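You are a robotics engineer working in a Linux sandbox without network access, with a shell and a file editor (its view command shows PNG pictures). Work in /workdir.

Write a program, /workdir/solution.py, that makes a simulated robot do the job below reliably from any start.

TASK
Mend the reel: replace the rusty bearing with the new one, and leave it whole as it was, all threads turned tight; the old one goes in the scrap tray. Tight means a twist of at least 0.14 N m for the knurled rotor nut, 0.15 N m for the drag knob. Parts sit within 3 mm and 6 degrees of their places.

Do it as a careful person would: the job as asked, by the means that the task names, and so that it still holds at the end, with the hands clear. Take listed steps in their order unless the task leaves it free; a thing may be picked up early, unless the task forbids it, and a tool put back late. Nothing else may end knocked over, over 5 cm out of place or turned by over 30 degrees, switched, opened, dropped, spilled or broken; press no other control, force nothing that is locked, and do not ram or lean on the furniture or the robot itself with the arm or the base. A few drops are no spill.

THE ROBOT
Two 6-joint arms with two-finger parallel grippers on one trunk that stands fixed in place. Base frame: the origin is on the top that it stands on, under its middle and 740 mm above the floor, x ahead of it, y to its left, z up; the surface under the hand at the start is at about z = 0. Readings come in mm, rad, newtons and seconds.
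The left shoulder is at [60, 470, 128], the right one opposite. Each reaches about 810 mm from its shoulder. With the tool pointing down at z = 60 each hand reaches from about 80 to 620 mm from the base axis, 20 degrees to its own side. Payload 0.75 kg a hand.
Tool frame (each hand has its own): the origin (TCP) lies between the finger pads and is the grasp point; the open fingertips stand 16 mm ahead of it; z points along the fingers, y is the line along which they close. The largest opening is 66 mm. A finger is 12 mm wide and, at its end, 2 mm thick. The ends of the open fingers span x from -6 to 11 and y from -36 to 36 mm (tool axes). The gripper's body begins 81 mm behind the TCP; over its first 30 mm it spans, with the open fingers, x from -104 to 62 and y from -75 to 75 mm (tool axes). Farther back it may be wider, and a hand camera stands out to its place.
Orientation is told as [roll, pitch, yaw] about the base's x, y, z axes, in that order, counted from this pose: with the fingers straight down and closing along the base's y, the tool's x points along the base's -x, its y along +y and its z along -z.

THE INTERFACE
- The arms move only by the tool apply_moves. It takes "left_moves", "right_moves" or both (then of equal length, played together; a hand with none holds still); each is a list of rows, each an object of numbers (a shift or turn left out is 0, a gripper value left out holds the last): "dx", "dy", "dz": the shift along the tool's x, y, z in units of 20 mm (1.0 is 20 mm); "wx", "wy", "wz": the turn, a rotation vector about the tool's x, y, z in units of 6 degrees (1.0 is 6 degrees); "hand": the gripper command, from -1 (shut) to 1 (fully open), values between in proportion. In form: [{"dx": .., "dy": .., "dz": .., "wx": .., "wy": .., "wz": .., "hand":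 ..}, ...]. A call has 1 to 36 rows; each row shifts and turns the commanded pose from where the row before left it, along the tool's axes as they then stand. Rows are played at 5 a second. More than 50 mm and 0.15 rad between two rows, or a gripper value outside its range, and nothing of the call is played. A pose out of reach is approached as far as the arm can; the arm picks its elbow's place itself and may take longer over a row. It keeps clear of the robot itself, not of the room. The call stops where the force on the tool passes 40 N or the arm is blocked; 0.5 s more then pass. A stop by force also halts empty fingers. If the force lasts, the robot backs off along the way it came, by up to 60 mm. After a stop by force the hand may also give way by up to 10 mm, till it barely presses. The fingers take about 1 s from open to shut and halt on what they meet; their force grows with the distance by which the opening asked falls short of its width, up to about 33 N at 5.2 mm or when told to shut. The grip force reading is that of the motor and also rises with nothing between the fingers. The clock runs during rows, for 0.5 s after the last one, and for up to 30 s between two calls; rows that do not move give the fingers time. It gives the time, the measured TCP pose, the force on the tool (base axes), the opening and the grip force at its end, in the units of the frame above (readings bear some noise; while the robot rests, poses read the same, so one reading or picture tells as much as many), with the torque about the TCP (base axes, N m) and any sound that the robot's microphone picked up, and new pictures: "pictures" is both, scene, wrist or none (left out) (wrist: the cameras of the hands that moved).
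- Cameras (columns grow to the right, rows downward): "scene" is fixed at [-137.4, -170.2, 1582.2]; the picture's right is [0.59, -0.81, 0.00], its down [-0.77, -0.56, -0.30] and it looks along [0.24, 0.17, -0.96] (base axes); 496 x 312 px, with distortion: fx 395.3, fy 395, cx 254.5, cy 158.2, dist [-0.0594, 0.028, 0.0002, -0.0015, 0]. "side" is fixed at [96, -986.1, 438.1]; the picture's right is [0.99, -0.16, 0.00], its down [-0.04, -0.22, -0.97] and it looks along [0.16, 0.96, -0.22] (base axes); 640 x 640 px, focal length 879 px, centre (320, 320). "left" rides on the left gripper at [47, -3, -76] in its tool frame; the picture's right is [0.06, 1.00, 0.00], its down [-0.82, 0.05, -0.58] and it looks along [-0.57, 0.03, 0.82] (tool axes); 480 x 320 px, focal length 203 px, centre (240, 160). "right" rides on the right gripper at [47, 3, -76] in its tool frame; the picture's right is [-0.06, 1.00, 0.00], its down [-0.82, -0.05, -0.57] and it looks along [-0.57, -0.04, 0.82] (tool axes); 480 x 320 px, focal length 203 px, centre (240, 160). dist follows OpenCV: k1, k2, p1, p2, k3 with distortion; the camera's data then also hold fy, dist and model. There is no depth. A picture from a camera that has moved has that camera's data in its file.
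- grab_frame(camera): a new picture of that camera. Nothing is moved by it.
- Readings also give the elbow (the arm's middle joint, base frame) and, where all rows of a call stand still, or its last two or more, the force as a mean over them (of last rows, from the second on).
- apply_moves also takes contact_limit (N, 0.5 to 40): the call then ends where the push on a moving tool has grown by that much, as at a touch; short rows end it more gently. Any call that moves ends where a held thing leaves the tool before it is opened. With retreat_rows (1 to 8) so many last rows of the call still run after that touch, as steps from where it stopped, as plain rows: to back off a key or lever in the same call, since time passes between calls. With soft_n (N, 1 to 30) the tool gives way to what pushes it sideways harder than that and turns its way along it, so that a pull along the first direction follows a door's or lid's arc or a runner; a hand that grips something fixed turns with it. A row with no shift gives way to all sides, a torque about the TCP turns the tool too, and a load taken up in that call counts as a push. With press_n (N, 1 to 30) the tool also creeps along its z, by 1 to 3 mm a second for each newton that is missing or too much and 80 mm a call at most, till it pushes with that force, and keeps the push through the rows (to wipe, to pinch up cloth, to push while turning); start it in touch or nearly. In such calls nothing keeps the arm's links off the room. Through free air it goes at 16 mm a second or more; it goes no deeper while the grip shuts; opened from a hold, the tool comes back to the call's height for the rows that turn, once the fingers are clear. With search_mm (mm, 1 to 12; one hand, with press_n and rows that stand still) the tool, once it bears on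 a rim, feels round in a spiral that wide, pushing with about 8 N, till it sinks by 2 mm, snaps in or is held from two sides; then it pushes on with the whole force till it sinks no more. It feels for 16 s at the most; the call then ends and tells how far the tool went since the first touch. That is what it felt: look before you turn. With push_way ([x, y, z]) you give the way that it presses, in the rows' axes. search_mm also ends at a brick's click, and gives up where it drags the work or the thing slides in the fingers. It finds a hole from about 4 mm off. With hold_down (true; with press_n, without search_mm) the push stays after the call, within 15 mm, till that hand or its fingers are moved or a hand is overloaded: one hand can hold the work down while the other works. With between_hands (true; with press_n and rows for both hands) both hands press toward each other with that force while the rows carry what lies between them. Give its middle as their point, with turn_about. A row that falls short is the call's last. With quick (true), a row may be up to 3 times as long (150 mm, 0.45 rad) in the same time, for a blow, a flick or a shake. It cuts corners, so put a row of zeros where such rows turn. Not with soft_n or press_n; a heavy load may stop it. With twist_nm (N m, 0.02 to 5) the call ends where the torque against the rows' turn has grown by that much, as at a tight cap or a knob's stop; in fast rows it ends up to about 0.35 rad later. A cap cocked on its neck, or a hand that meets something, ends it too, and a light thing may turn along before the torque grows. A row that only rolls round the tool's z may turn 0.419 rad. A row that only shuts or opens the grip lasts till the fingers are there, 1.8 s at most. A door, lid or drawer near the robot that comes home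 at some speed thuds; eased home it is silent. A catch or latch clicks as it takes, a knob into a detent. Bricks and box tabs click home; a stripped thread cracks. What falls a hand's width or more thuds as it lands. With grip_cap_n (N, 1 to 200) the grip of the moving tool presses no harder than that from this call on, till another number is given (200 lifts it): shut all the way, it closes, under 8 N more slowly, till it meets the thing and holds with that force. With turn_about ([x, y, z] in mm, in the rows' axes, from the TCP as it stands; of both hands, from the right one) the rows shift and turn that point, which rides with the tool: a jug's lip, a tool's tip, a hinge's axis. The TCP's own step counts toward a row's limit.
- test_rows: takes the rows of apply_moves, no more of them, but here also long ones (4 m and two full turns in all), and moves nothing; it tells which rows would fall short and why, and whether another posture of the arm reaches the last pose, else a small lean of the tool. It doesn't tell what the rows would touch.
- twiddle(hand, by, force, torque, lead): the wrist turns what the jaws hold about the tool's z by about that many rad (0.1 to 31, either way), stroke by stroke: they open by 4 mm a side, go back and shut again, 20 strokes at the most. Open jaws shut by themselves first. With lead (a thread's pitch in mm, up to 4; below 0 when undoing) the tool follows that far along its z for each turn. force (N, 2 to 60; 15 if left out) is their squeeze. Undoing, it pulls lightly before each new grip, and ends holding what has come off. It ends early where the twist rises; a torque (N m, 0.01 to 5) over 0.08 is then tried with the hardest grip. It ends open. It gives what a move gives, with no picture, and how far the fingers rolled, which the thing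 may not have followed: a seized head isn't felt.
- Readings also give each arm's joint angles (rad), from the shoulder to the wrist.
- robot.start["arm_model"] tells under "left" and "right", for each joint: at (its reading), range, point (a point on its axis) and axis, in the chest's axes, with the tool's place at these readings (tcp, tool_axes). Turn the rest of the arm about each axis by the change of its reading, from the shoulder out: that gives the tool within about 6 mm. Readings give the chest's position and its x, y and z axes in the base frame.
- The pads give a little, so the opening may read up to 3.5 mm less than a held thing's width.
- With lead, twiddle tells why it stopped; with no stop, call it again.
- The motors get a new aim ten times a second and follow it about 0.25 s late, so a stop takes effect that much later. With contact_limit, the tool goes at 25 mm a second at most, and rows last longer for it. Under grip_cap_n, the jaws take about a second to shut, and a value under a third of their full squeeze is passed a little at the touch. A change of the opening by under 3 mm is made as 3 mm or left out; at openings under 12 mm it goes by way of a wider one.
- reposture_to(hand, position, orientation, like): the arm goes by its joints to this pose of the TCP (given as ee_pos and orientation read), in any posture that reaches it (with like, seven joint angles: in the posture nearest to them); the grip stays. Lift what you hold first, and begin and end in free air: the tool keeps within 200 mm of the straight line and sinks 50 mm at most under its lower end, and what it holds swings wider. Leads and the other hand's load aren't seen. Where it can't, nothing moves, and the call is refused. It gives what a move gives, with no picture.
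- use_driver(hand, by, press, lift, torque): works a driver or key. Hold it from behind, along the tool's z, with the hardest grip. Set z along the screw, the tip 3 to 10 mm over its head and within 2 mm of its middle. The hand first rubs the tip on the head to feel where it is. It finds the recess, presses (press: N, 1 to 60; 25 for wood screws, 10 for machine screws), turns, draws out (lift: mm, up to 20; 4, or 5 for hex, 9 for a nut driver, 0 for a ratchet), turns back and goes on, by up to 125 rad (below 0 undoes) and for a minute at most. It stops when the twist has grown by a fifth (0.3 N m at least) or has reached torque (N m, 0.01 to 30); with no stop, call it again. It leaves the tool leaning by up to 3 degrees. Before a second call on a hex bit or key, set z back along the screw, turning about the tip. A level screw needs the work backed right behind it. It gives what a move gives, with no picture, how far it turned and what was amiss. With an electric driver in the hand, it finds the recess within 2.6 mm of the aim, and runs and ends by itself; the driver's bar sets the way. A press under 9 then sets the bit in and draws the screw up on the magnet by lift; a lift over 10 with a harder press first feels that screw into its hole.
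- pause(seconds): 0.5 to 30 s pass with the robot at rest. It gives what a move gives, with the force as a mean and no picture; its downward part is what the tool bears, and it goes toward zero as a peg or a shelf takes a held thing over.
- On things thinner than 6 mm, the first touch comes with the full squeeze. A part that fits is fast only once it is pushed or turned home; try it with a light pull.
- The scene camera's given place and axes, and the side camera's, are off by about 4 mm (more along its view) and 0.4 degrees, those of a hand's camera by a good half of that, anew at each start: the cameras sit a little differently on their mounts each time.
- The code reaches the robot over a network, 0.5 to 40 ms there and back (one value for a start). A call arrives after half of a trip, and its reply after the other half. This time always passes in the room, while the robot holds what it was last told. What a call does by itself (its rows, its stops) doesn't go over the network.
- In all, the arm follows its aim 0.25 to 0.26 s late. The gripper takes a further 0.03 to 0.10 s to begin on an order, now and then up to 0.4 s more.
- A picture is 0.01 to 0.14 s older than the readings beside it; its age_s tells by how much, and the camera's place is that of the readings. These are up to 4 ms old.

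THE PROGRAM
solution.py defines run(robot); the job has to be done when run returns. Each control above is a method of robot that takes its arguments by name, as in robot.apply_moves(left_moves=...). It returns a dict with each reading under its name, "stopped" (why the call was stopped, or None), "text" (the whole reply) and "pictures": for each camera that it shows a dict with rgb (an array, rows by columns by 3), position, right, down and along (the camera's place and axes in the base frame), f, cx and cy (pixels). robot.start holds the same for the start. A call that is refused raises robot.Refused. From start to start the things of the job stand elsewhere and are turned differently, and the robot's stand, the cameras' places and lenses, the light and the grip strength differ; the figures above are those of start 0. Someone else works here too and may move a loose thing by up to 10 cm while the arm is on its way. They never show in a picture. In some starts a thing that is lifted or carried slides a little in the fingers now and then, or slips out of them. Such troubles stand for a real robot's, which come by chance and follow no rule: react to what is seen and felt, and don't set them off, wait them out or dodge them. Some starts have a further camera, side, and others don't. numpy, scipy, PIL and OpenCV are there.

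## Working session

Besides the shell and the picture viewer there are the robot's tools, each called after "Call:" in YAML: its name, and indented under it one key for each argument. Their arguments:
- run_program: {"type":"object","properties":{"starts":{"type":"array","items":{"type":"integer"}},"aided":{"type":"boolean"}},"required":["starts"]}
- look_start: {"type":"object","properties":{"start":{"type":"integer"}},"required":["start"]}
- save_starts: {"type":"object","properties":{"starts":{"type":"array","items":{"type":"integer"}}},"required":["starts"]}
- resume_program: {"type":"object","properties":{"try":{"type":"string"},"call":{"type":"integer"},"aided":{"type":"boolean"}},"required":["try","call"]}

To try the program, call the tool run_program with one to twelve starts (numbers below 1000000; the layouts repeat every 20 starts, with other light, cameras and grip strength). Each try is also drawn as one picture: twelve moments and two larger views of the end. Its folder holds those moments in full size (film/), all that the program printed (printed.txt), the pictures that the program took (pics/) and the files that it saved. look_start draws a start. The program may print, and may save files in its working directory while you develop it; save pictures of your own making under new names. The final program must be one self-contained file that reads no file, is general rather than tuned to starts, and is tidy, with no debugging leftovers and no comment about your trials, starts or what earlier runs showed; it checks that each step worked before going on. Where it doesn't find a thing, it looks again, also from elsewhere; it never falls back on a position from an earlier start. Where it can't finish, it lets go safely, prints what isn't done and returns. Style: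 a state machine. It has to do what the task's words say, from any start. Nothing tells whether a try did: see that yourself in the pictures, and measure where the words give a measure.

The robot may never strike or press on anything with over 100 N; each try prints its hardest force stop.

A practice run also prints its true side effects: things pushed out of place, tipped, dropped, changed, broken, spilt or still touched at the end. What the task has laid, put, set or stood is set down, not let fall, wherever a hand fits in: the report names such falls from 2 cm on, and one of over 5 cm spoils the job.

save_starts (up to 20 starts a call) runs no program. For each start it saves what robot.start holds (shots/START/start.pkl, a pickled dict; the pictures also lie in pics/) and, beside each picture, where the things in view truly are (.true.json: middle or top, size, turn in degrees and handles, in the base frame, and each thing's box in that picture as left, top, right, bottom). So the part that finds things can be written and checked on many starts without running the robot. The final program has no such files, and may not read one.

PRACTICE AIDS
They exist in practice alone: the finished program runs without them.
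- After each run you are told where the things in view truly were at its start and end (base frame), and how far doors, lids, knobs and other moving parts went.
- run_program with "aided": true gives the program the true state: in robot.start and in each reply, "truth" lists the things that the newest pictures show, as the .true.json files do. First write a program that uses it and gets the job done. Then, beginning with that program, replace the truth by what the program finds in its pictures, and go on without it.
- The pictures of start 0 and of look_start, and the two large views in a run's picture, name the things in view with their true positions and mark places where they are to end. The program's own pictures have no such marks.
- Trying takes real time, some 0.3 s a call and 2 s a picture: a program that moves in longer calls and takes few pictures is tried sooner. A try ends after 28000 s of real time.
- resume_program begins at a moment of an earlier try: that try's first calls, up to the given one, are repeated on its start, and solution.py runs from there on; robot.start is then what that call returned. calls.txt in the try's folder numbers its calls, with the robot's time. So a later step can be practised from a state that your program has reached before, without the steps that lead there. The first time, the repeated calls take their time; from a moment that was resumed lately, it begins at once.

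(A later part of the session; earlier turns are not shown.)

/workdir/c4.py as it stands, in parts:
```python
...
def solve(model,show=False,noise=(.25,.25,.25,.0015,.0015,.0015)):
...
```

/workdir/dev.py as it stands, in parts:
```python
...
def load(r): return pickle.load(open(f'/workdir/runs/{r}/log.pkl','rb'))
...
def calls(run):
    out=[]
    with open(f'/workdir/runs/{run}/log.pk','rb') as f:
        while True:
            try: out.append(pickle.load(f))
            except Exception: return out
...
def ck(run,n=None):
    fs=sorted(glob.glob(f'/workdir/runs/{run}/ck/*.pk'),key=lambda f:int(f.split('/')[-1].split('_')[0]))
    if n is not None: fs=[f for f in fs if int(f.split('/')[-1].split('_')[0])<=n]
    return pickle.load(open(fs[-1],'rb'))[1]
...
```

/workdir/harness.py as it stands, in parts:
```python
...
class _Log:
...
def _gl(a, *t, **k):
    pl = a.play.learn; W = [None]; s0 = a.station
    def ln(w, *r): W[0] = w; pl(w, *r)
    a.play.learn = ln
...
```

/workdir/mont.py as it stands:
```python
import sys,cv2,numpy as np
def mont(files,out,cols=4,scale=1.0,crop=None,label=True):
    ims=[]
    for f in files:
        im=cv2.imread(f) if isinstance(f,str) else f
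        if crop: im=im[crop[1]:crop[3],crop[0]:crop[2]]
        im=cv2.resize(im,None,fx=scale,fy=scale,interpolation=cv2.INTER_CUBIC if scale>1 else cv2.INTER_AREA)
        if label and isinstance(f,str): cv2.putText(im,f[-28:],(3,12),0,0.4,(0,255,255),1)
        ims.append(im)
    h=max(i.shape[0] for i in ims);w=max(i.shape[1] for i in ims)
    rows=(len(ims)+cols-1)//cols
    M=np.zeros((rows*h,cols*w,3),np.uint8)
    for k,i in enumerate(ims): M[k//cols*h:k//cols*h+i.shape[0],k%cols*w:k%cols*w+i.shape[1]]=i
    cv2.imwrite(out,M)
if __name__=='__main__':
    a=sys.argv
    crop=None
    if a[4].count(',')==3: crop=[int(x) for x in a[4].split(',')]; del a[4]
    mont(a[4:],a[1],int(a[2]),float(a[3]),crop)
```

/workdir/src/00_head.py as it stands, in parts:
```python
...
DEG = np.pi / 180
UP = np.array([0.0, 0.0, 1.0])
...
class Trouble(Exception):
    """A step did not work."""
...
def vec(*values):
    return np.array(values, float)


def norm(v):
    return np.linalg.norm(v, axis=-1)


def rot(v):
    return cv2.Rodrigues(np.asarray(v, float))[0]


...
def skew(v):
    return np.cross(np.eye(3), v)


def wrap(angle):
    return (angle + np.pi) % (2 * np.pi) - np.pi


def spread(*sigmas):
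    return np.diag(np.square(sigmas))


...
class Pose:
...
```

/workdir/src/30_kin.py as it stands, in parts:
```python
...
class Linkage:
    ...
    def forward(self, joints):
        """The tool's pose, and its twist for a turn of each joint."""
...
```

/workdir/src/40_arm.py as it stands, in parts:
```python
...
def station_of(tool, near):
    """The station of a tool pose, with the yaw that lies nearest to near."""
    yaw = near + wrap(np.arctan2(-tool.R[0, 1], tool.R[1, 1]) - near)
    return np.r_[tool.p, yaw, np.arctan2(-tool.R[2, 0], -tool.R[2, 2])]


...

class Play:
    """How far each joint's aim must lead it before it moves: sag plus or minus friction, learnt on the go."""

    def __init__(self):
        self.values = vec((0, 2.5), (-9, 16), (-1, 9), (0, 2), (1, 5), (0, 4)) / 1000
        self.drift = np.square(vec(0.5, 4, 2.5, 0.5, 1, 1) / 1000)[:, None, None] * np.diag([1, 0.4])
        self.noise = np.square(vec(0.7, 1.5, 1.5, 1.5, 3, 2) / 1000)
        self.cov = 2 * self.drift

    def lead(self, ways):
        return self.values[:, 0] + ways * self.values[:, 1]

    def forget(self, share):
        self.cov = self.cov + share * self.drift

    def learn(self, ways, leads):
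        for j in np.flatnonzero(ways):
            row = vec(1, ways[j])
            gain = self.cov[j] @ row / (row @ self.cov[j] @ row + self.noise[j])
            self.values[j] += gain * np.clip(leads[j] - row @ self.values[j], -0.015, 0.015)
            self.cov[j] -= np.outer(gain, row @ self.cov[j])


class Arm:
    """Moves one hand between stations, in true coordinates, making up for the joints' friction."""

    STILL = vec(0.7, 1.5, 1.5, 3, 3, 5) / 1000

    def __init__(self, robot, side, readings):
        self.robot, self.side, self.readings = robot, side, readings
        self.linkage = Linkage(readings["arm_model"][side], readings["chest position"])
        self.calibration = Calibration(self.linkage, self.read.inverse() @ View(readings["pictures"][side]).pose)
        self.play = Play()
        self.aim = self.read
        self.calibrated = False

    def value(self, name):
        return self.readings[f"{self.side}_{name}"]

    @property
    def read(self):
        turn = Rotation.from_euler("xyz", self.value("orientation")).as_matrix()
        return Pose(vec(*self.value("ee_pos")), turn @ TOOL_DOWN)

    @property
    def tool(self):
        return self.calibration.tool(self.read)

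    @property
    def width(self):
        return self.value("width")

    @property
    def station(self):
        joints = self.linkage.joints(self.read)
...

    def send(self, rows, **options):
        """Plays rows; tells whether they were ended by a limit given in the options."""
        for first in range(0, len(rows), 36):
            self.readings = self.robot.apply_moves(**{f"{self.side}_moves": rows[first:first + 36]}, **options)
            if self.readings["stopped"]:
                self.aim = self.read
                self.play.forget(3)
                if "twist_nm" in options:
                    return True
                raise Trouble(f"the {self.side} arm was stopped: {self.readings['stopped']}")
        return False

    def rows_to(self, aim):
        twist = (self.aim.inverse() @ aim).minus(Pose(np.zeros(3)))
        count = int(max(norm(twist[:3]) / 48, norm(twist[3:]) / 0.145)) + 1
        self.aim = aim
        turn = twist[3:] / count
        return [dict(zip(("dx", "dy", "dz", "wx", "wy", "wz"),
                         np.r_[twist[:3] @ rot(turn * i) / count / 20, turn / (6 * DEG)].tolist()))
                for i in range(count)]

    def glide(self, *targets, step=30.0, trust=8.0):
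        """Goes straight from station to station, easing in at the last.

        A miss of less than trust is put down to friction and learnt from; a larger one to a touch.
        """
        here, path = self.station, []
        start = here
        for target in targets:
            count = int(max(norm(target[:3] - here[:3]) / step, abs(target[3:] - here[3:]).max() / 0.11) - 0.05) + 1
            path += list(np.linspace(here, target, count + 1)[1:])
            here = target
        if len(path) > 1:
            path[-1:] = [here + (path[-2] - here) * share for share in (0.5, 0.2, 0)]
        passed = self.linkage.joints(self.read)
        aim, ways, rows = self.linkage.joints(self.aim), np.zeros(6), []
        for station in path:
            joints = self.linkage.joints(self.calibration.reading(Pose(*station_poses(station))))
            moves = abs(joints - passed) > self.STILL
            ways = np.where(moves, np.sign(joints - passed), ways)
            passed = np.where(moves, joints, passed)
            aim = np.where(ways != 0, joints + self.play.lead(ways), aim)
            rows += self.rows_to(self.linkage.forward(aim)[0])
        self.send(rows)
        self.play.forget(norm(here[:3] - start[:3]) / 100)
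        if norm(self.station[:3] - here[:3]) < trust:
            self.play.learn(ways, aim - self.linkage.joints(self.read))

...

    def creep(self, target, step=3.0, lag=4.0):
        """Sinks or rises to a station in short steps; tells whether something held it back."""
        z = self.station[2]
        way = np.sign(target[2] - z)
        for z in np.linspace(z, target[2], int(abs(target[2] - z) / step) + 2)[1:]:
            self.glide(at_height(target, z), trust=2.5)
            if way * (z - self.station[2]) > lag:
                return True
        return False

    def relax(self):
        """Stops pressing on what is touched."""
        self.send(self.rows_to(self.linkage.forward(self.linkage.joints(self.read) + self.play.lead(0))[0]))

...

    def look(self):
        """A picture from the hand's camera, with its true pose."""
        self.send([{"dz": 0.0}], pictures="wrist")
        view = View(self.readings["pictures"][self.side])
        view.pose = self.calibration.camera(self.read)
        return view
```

View /workdir/v/fr.png

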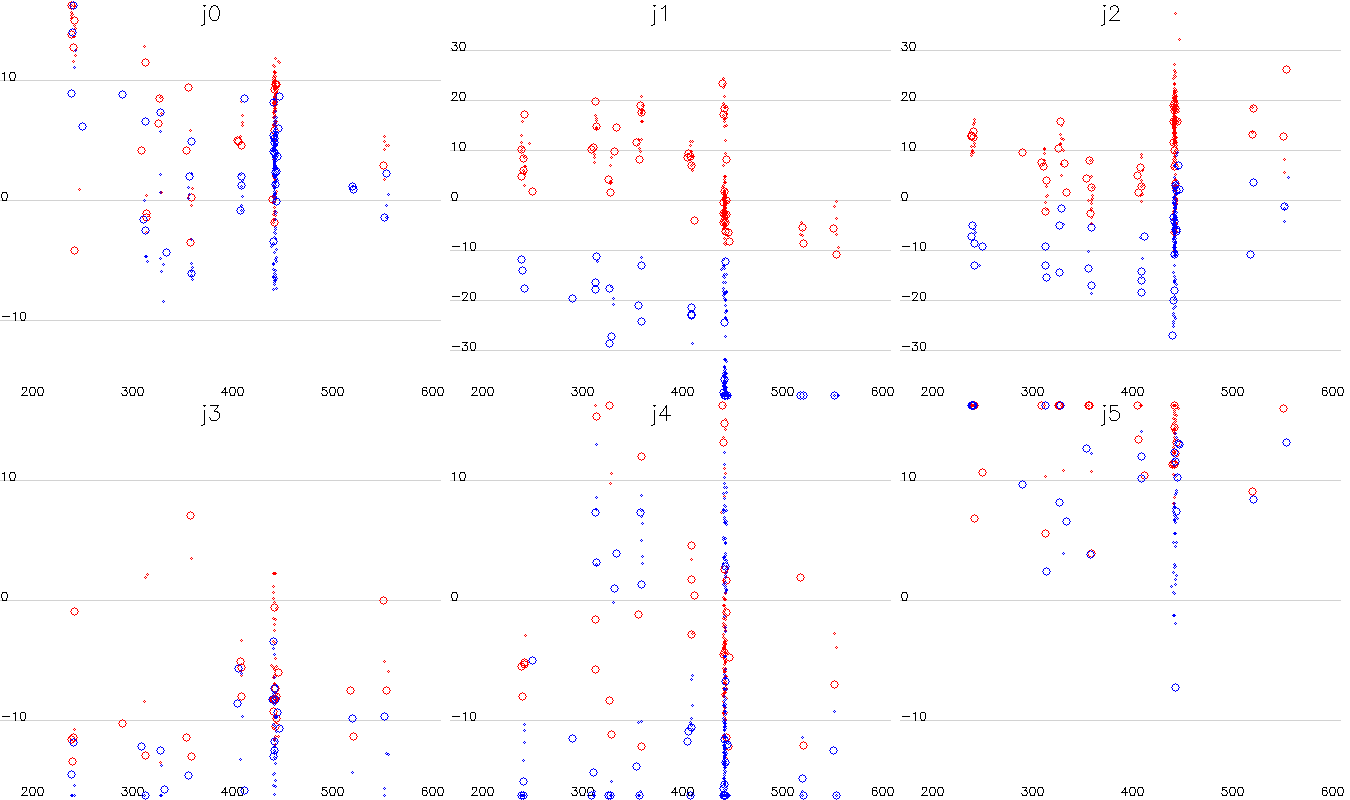

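```bash
cd /workdir; cat > f2.py <<'E'
from dev import *
from scipy.optimize import least_squares
def recs(run):
    out=[]
    with open(f'runs/{run}/fr.pk','rb') as f:
        while True:
            try: out.append(pickle.load(f))
            except Exception: return out
run=sys.argv[1]; side=sys.argv[2]
C=calls(run); stop=min([n for n,_,_,r in C if r.get('stopped')]+[9999]); st=C[0][3]
print('start',st[side+'_ee_pos'],st[side+'_orientation'],'stop',stop)
R=[r for r in recs(run) if r['w'] is not None and r['side']==side and r['n']<stop and abs(r['F'][2])<7]
job=ck(run); L=[a for a in job.arms if a.side==side][0].linkage
p0=np.array(st[side+'_ee_pos'])
A=[];Y=[];Jn=[]
for r in R:
    pose,J=L.forward(r['q']); lev=np.eye(6); lev[:3,3:]=-skew(pose.p-p0); E=np.linalg.solve(J,lev)
    for j in range(6):
        if r['w'][j]:
            row=np.zeros(6+12+6); row[:6]=E[j]; row[6+j]=1; row[12+j]=r['w'][j]
            if j in(1,2): g=(-J[2,j]-(400,300)[j-1])/100; row[18+2*(j-1)]=g; row[19+2*(j-1)]=g*r['w'][j]
            A.append(row); Y.append(wrap(r['lag'][j])); Jn.append(j)
A=np.array(A);Y=np.array(Y);Jn=np.array(Jn)
for name,sig in (('plain',np.r_[[1e-9]*6,[.02]*12,[1e-9]*6]),('eps',np.r_[4,4,4,.01,.01,.01,.001,.01,.01,.003,.005,.001,[.02]*6,[1e-9]*6]),('eps+g',np.r_[4,4,4,.01,.01,.01,.001,.01,.01,.003,.005,.001,[.02]*6,[.005]*6])):
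    s=least_squares(lambda z:np.r_[(A@(z*sig)-Y)/.002,z],np.zeros(24),loss='soft_l1'); z=s.x*sig; res=A@z-Y
    print(name,'eps',z[:3],z[3:6]*1e3,'sag',z[6:12]*1e3,'fr',z[12:18]*1e3,'g',z[18:22]*1e3)
    print('   rms',np.array([1e3*np.sqrt(np.mean(res[Jn==j]**2)) for j in range(6)]),'mad',np.array([1e3*np.median(abs(res[Jn==j])) for j in range(6)]))
E
python f2.py 017_start7 left; python f2.py 017_start1 left;  python f2.py 017_start7 right; python - <<'E'
import pickle
for s in range(0,20,2):
    r=pickle.load(open(f'/workdir/shots/{s}/start.pkl','rb')); print(s,r['left_ee_pos'],r['left_orientation'],r['right_ee_pos'],r['right_orientation'])
E
```

```text
start [300.4, 470.1, 325.5] [0.002, 0.009, 0.003] stop 912
plain eps [ 0.  0. -0.] [ 0. -0. -0.] sag [  5.71 -19.     5.01 -10.67  -9.8   12.97] fr [ 2.76 19.07  9.75  2.48  4.87  3.79] g [-0. -0.  0.  0.]
   rms [3.13 6.17 5.43 3.44 4.17 7.57] mad [1.67 3.13 3.54 2.42 2.96 3.14]
eps eps [ 5.21 -0.36 -5.25] [ 1.12  9.91 -7.64] sag [ -0.07 -22.16  -6.09  -1.28   0.23  -1.83] fr [ 2.47 18.25 10.09  2.24  4.87  3.7 ] g [-0. -0. -0.  0.]
   rms [2.07 4.24 4.56 2.74 4.07 4.93] mad [1.19 2.21 2.7  2.03 2.72 2.79]
eps+g eps [ 5.07 -0.51 -4.42] [ 1.48  9.23 -7.03] sag [ -0.07 -20.47  -2.98  -2.1   -2.3   -1.01] fr [ 2.48 16.66 10.26  2.25  4.86  3.74] g [-6.53  3.37  0.42  2.39]
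   rms [2.04 3.06 4.46 2.77 4.06 4.99] mad [1.15 2.   2.7  2.14 2.79 2.76]
start [298.7, 191.8, 363.1] [0.009, 0.007, 0.0] stop 9999
plain eps [-0.  0. -0.] [ 0.  0. -0.] sag [ 3.   -6.81 -1.63 -7.7  -2.08  1.42] fr [ 0.86 17.39  9.54  2.28  2.78  4.18] g [-0. -0.  0.  0.]
   rms [3.66 3.15 3.81 5.91 3.42 4.07] mad [0.95 1.71 2.43 1.97 3.1  3.05]
eps eps [ 1.15 -0.92 -4.67] [10.96 12.72 -0.68] sag [ -0.   -13.52  -7.11   0.08  -4.05  -1.85] fr [ 0.86 17.44  9.81  1.81  3.02  4.36] g [-0. -0.  0.  0.]
   rms [1.3  2.79 3.53 2.04 3.12 3.25] mad [0.83 1.72 2.54 1.33 2.91 2.32]
eps+g eps [ 1.14 -0.93 -4.98] [11.84 12.29  0.4 ] sag [  0.01 -14.87  -7.84  -0.61  -3.54  -0.8 ] fr [ 0.87 17.3   9.79  1.77  3.01  4.35] g [-4.9   2.16 -0.85  0.24]
   rms [1.3  2.08 3.5  2.05 3.13 3.29] mad [0.83 1.51 2.61 1.38 2.9  2.35]
start [300.2, -469.6, 326.3] [0.002, 0.007, 0.003] stop 912
plain eps [ 0. -0.  0.] [0. 0. 0.] sag [ -2.71 -14.45  -5.67  12.44  -0.74  -6.64] fr [ 1.36 19.02  7.36  2.98  2.91  5.29] g [-0. -0. -0. -0.]
   rms [3.05 5.47 3.17 4.68 3.91 5.93] mad [1.81 4.28 2.38 3.37 2.78 2.81]
eps eps [ 2.08  0.08 -2.64] [ 2.23 12.03  1.29] sag [  0.01 -16.09  -4.68   1.42  -2.02   1.  ] fr [ 2.24 17.6   7.37  0.02  2.97  2.39] g [-0. -0. -0. -0.]
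   rms [2.21 3.9  3.03 2.39 3.95 4.37] mad [1.76 3.34 2.22 1.8  2.81 2.12]
eps+g eps [ 1.56 -0.13 -2.98] [ 1.26 11.37 -0.04] sag [ -0.   -18.61  -8.22   2.38  -0.21   0.15] fr [ 2.14 17.23  8.18 -0.03  3.02  3.18] g [-5.88  1.68 -5.47  2.32]
   rms [2.14 2.66 2.95 2.44 3.92 4.36] mad [1.68 2.03 2.21 1.85 2.88 2.15]
0 [250.0, 147.1, 362.7] [0.009, 0.005, 0.0] [300.4, -469.6, 326.6] [0.002, 0.005, -0.002]
2 [311.0, 280.6, 364.0] [0.005, 0.007, 0.0] [300.3, -470.4, 326.3] [-0.002, 0.007, -0.004]
4 [278.6, 220.0, 363.4] [0.005, 0.007, 0.0] [300.4, -469.9, 326.4] [-0.002, 0.005, 0.005]
6 [298.0, 192.3, 362.9] [0.01, 0.007, 0.0] [300.0, -469.9, 326.5] [-0.002, 0.007, 0.003]
8 [258.1, 132.6, 362.6] [0.009, 0.005, -0.002] [300.3, -469.9, 326.1] [-0.002, 0.008, -0.003]
10 [302.2, 185.6, 363.4] [0.009, 0.005, -0.001] [300.1, -470.0, 326.4] [-0.002, 0.005, 0.0]
12 [262.7, 124.2, 362.8] [0.009, 0.004, 0.0] [300.5, -470.3, 326.5] [-0.002, 0.007, 0.0]
14 [278.6, 219.8, 364.0] [0.005, 0.007, 0.0] [300.3, -470.0, 326.0] [-0.002, 0.009, 0.004]
16 [256.6, 135.8, 363.3] [0.009, 0.005, 0.0] [300.2, -469.9, 326.3] [-0.002, 0.007, 0.003]
18 [287.6, 207.7, 363.0] [0.009, 0.007, 0.0] [300.8, -470.1, 325.9] [-0.002, 0.009, -0.004]
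```

```bash
cd /workdir; cat > f3.py <<'E'
from dev import *
def recs(run):
    out=[]
    with open(f'runs/{run}/fr.pk','rb') as f:
        while True:
            try: out.append(pickle.load(f))
            except Exception: return out
class Play2:
    def __init__(s,L,at,drift=1,noise=1,fd=.15):
        s.L=L; s.state=np.r_[np.zeros(6),vec(0,-16,-6,0,-1,0, 2,17,9,2,4,4, -6,2.5)/1000]
        s.cov=spread(*np.zeros(6),*vec(.3,5,3,1,2,1, 1,3,2.5,1,1.5,1.5, 2,1.5)/1000)
        d=vec(.5,1.5,1.5,.8,1.5,1.2)*drift
        s.drift=spread(*np.zeros(6),*np.r_[d,d*fd,0,0]/1000); s.noise=np.square(vec(1,2,2.5,2,3.5,3.5)*noise/1000); s.reset(at)
    def reset(s,at):
        lever=np.eye(6); lever[:3,3:]=skew(at)
        s.state[:6]=0; s.cov[:6]=0; s.cov[:,:6]=0; s.cov[:6,:6]=lever@spread(3,3,3,.01,.01,.01)@lever.T
    def H(s,q,w):
        pose,J=s.L.forward(q); lever=np.eye(6); lever[:3,3:]=-skew(pose.p); load=np.eye(6)[1]*(-J[2,1]-400)/100
        return np.c_[np.linalg.solve(J,lever),np.eye(6),np.diag(w),load,load*w]
    def learn(s,q,w,lag):
        for j in np.flatnonzero(w):
            h=s.H(q,w)[j]; v=h@s.cov@h+s.noise[j]; g=s.cov@h/v
            s.state=s.state+g*np.clip(lag[j]-h@s.state,-2.5*v**.5,2.5*v**.5); s.cov=s.cov-np.outer(g,h@s.cov)
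def ev(run,side,**kw):
    C=calls(run); stops=[n for n,_,_,r in C if r.get('stopped')]; st=C[0][3]; pos={n:r for n,_,_,r in C}
    job=ck(run); L=[a for a in job.arms if a.side==side][0].linkage
    P=Play2(L,np.array(st[side+'_ee_pos']),**kw); E=[];O=[];B=[]
    for r in recs(run):
        if r['side']!=side: continue
        while stops and stops[0]<r['n']: P.reset(np.array(pos[stops.pop(0)][side+'_ee_pos']))
        d=norm((r['s']-r['s0'])[:3]); P.cov=P.cov+P.drift*min(d/100+.02,1.5)
        if r['w'] is None or abs(r['F'][2])>8: continue
        w=r['w']; lag=wrap(r['lag']); e=(lag-P.H(r['q'],w)@P.state)*(w!=0)
        E.append((L.forward(r['q'])[1]@e)[:3]); O.append((r['s']-r['t'])[:3]); B.append(d>25)
        P.learn(r['q'],w,lag)
    return np.array(E),np.array(O),np.array(B)
for kw in (dict(),dict(drift=.3),dict(drift=2),dict(drift=3),dict(drift=2,fd=.5),dict(drift=1,fd=.5),dict(drift=1,fd=1)):
    E,O,B=(np.concatenate(x) for x in zip(*[ev(*a,**kw) for a in (('017_start7','left'),('017_start7','right'),('017_start1','left'))]))
    f=lambda X:np.r_[np.sqrt((X**2).mean(0)),np.percentile(norm(X),95),norm(X).max()]
    print(kw,'big',f(E[B]),'small',f(E[~B]))
print('old big',f(O[B]),'small',f(O[~B]))
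E
python f3.py
```

```text
{} big [1.03 1.15 1.5  3.89 7.94] small [0.56 0.64 0.96 2.43 4.16]
{'drift': 0.3} big [1.   1.12 1.58 3.8  9.02] small [0.58 0.68 1.02 2.45 4.69]
{'drift': 2} big [1.06 1.2  1.55 3.96 7.33] small [0.56 0.62 0.95 2.36 4.04]
{'drift': 3} big [1.11 1.25 1.64 4.3  7.33] small [0.57 0.63 0.96 2.4  4.21]
{'drift': 2, 'fd': 0.5} big [1.1  1.25 1.66 4.27 7.79] small [0.57 0.64 0.98 2.4  4.07]
{'drift': 1, 'fd': 0.5} big [1.06 1.18 1.58 3.98 7.96] small [0.56 0.64 0.97 2.44 3.61]
{'drift': 1, 'fd': 1} big [1.08 1.22 1.66 4.06 8.34] small [0.57 0.66 0.99 2.52 3.97]
old big [1.58 1.66 2.53 6.51 7.63] small [0.63 0.79 1.18 2.62 7.25]
```

```bash
cd /workdir; mkdir -p old && cp -r src old/src_017; python - <<'E'
s=open('src/40_arm.py').read()
a=s.index('class Play:'); b=s.index('class Arm:')
s=s[:a]+'''class Play:
    """A Kalman filter for how far each joint's aim must lead it before it moves.

    The state holds the error of the aim as it is reckoned here (6), each joint's sag (6) and friction (6),
    and how much the shoulder's sag and friction grow with the reach (2).
    """

    WANDER = vec(0.8, 2.2, 2.2, 1.2, 2.2, 1.8) / 1000
    NOISE = vec(1, 2, 2.5, 2, 3.5, 3.5) / 1000

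    def __init__(self, linkage):
        self.linkage = linkage
        self.state = np.r_[np.zeros(6), 0, -16, -6, 0, -1, 0, 2, 17, 9, 2, 4, 4, -6, 2.5] / 1000
        self.cov = spread(*np.r_[np.zeros(6), 0.3, 5, 3, 1, 2, 1, 1, 3, 2.5, 1, 1.5, 1.5, 2, 1.5] / 1000)

    def restart(self, position):
        """The aim has been set anew, to about the pose that is read at this position."""
        lever = np.eye(6)
        lever[:3, 3:] = skew(position)
        self.state[:6] = self.cov[:6] = self.cov[:, :6] = 0
        self.cov[:6, :6] = lever @ spread(3, 3, 3, 0.01, 0.01, 0.01) @ lever.T

    def effect(self, joints, ways):
        pose, jacobian = self.linkage.forward(joints)
        lever = np.eye(6)
        lever[:3, 3:] = -skew(pose.p)
        load = np.eye(6)[1] * (-jacobian[2, 1] - 400) / 100
        return np.c_[np.linalg.solve(jacobian, lever), np.eye(6), np.diag(ways), load, load * ways]

    def lead(self, joints, ways):
        return self.effect(joints, ways) @ self.state

    def forget(self, way):
        self.cov += min(way / 100 + 0.02, 1.5) * spread(*np.zeros(6), *self.WANDER, *0.15 * self.WANDER, 0, 0)

    def learn(self, joints, ways, leads):
        for row, lead, noise in itertools.compress(zip(self.effect(joints, ways), leads, self.NOISE), ways):
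            scatter = np.sqrt(row @ self.cov @ row + noise ** 2)
            gain = self.cov @ row / scatter ** 2
            self.state += gain * np.clip(wrap(lead) - row @ self.state, -2.5 * scatter, 2.5 * scatter)
            self.cov -= np.outer(gain, row @ self.cov)


'''+s[b:]
s=s.replace('''        self.play = Play()
        self.aim = self.read
''','''        self.play = Play(self.linkage)
        self.play.restart(self.read.p)
        self.aim = self.read
''')
a=s.index('    def send('); b=s.index('    def rows_to(')
s=s[:a]+'''    def send(self, rows, **options):
        """Plays rows; tells whether they were ended by the twist_nm given in the options."""
        for first in range(0, len(rows), 36):
            self.readings = self.robot.apply_moves(**{f"{self.side}_moves": rows[first:first + 36]}, **options)
            reason = self.readings["stopped"]
            if reason:
                self.aim = self.read
                self.play.restart(self.aim.p)
                if "twist_nm" in options and "torque" in reason:
                    return True
                raise Trouble(f"the {self.side} arm was {reason}")
        return False

'''+s[b:]
s=s.replace("joints + self.play.lead(ways), aim)","joints + self.play.lead(joints, ways), aim)")
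a=s.index('        self.play.forget(norm(here'); b=s.index('    def creep(')
s=s[:a]+'''        self.play.forget(norm(here[:3] - start[:3]))
        if norm(self.station[:3] - here[:3]) < trust:
            self.play.learn(self.joints, ways, aim - self.joints)

    def settle(self, target, within=0.6):
        """Corrects till the hand stands at a station."""
        for _ in range(5):
            miss = abs(self.station - target)
            if norm(miss[:2]) < within and miss[2] < 2 * within and miss[3:].max() < 2 * DEG:
                break
            self.glide(target)

'''+s[b:]
a=s.index('    def relax('); b=s.index('    def look(')
s=s[:a]+'''    def slack(self):
        """Rows that take the push out of the joints and leave the hand where it is."""
        return self.rows_to(self.linkage.forward(self.joints + self.play.lead(self.joints, np.zeros(6)))[0])

    def roll(self, angle, step=0.4, **options):
        """Turns the hand about its own axis, anticlockwise from above."""
        count = int(abs(angle) / step) + 1
        self.aim = self.aim @ Pose(np.zeros(3), rot(-angle * UP))
        return self.send([{"wz": -angle / count / (6 * DEG)}] * count, **options)

    def grip(self, width, force=200):
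        self.send(self.slack() + [{"hand": float(np.clip(width / 33 - 1, -1, 1))}], grip_cap_n=force)

'''+s[b:]
s=s.replace('''    @property
    def station(self):
        joints = self.linkage.joints(self.read)
        return station_of(self.tool, joints[0] - joints[5])
''','''    @property
    def joints(self):
        return self.linkage.joints(self.read)

    @property
    def station(self):
        return station_of(self.tool, self.joints[0] - self.joints[5])
''')
s=s.replace('''        passed = self.linkage.joints(self.read)
        aim, ways, rows = self.linkage.joints(self.aim), np.zeros(6), []''','''        passed, aim, ways, rows = self.joints, self.linkage.joints(self.aim), np.zeros(6), []''')
open('src/40_arm.py','w').write(s)
h=open('harness.py').read()
h=h.replace("def ln(w, *r): W[0] = w; pl(w, *r)","def ln(q, w, *r): W[0] = w; pl(q, w, *r)")
open('harness.py','w').write(h)
E
sed -i '/self.last = scores.max()/d' src/55_spot.py; ls runs/017_start7/o | head -100 | tr '\n' ' '
```

```text
0010.jpg 0012.jpg 0015.jpg 0017.jpg 0019.jpg 0021.jpg 0026.jpg 0212.jpg 0226.jpg 0231.jpg 0247.jpg 0261.jpg 0266.jpg 0294.jpg 0308.jpg 0313.jpg 0509.jpg 0523.jpg 0528.jpg 0561.jpg 0576.jpg 0581.jpg 0608.jpg 0622.jpg 0626.jpg 0628.jpg 0630.jpg 0635.jpg 0637.jpg 0650.jpg 0652.jpg 0666.jpg 0670.jpg 0672.jpg 0689.jpg 0691.jpg 0739.jpg 0742.jpg 0744.jpg 0758.jpg 0760.jpg 0808.jpg 0811.jpg 0813.jpg 0826.jpg 0828.jpg 0916.jpg 0919.jpg 0921.jpg 0936.jpg 0938.jpg 0975.jpg 0978.jpg 0980.jpg 0990.jpg 0992.jpg 1013.jpg 1016.jpg 1018.jpg 1033.jpg 1035.jpg 1108.jpg 
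```

```bash
cd /workdir; python - <<'E'
from dev import *
fs=['runs/017_start7/o/%04d.jpg'%n for n in (576,670,811,919,1016,1033)]
mont(fs,'v/a.jpg',2,0.8)
E
```

```text
(no output)
```

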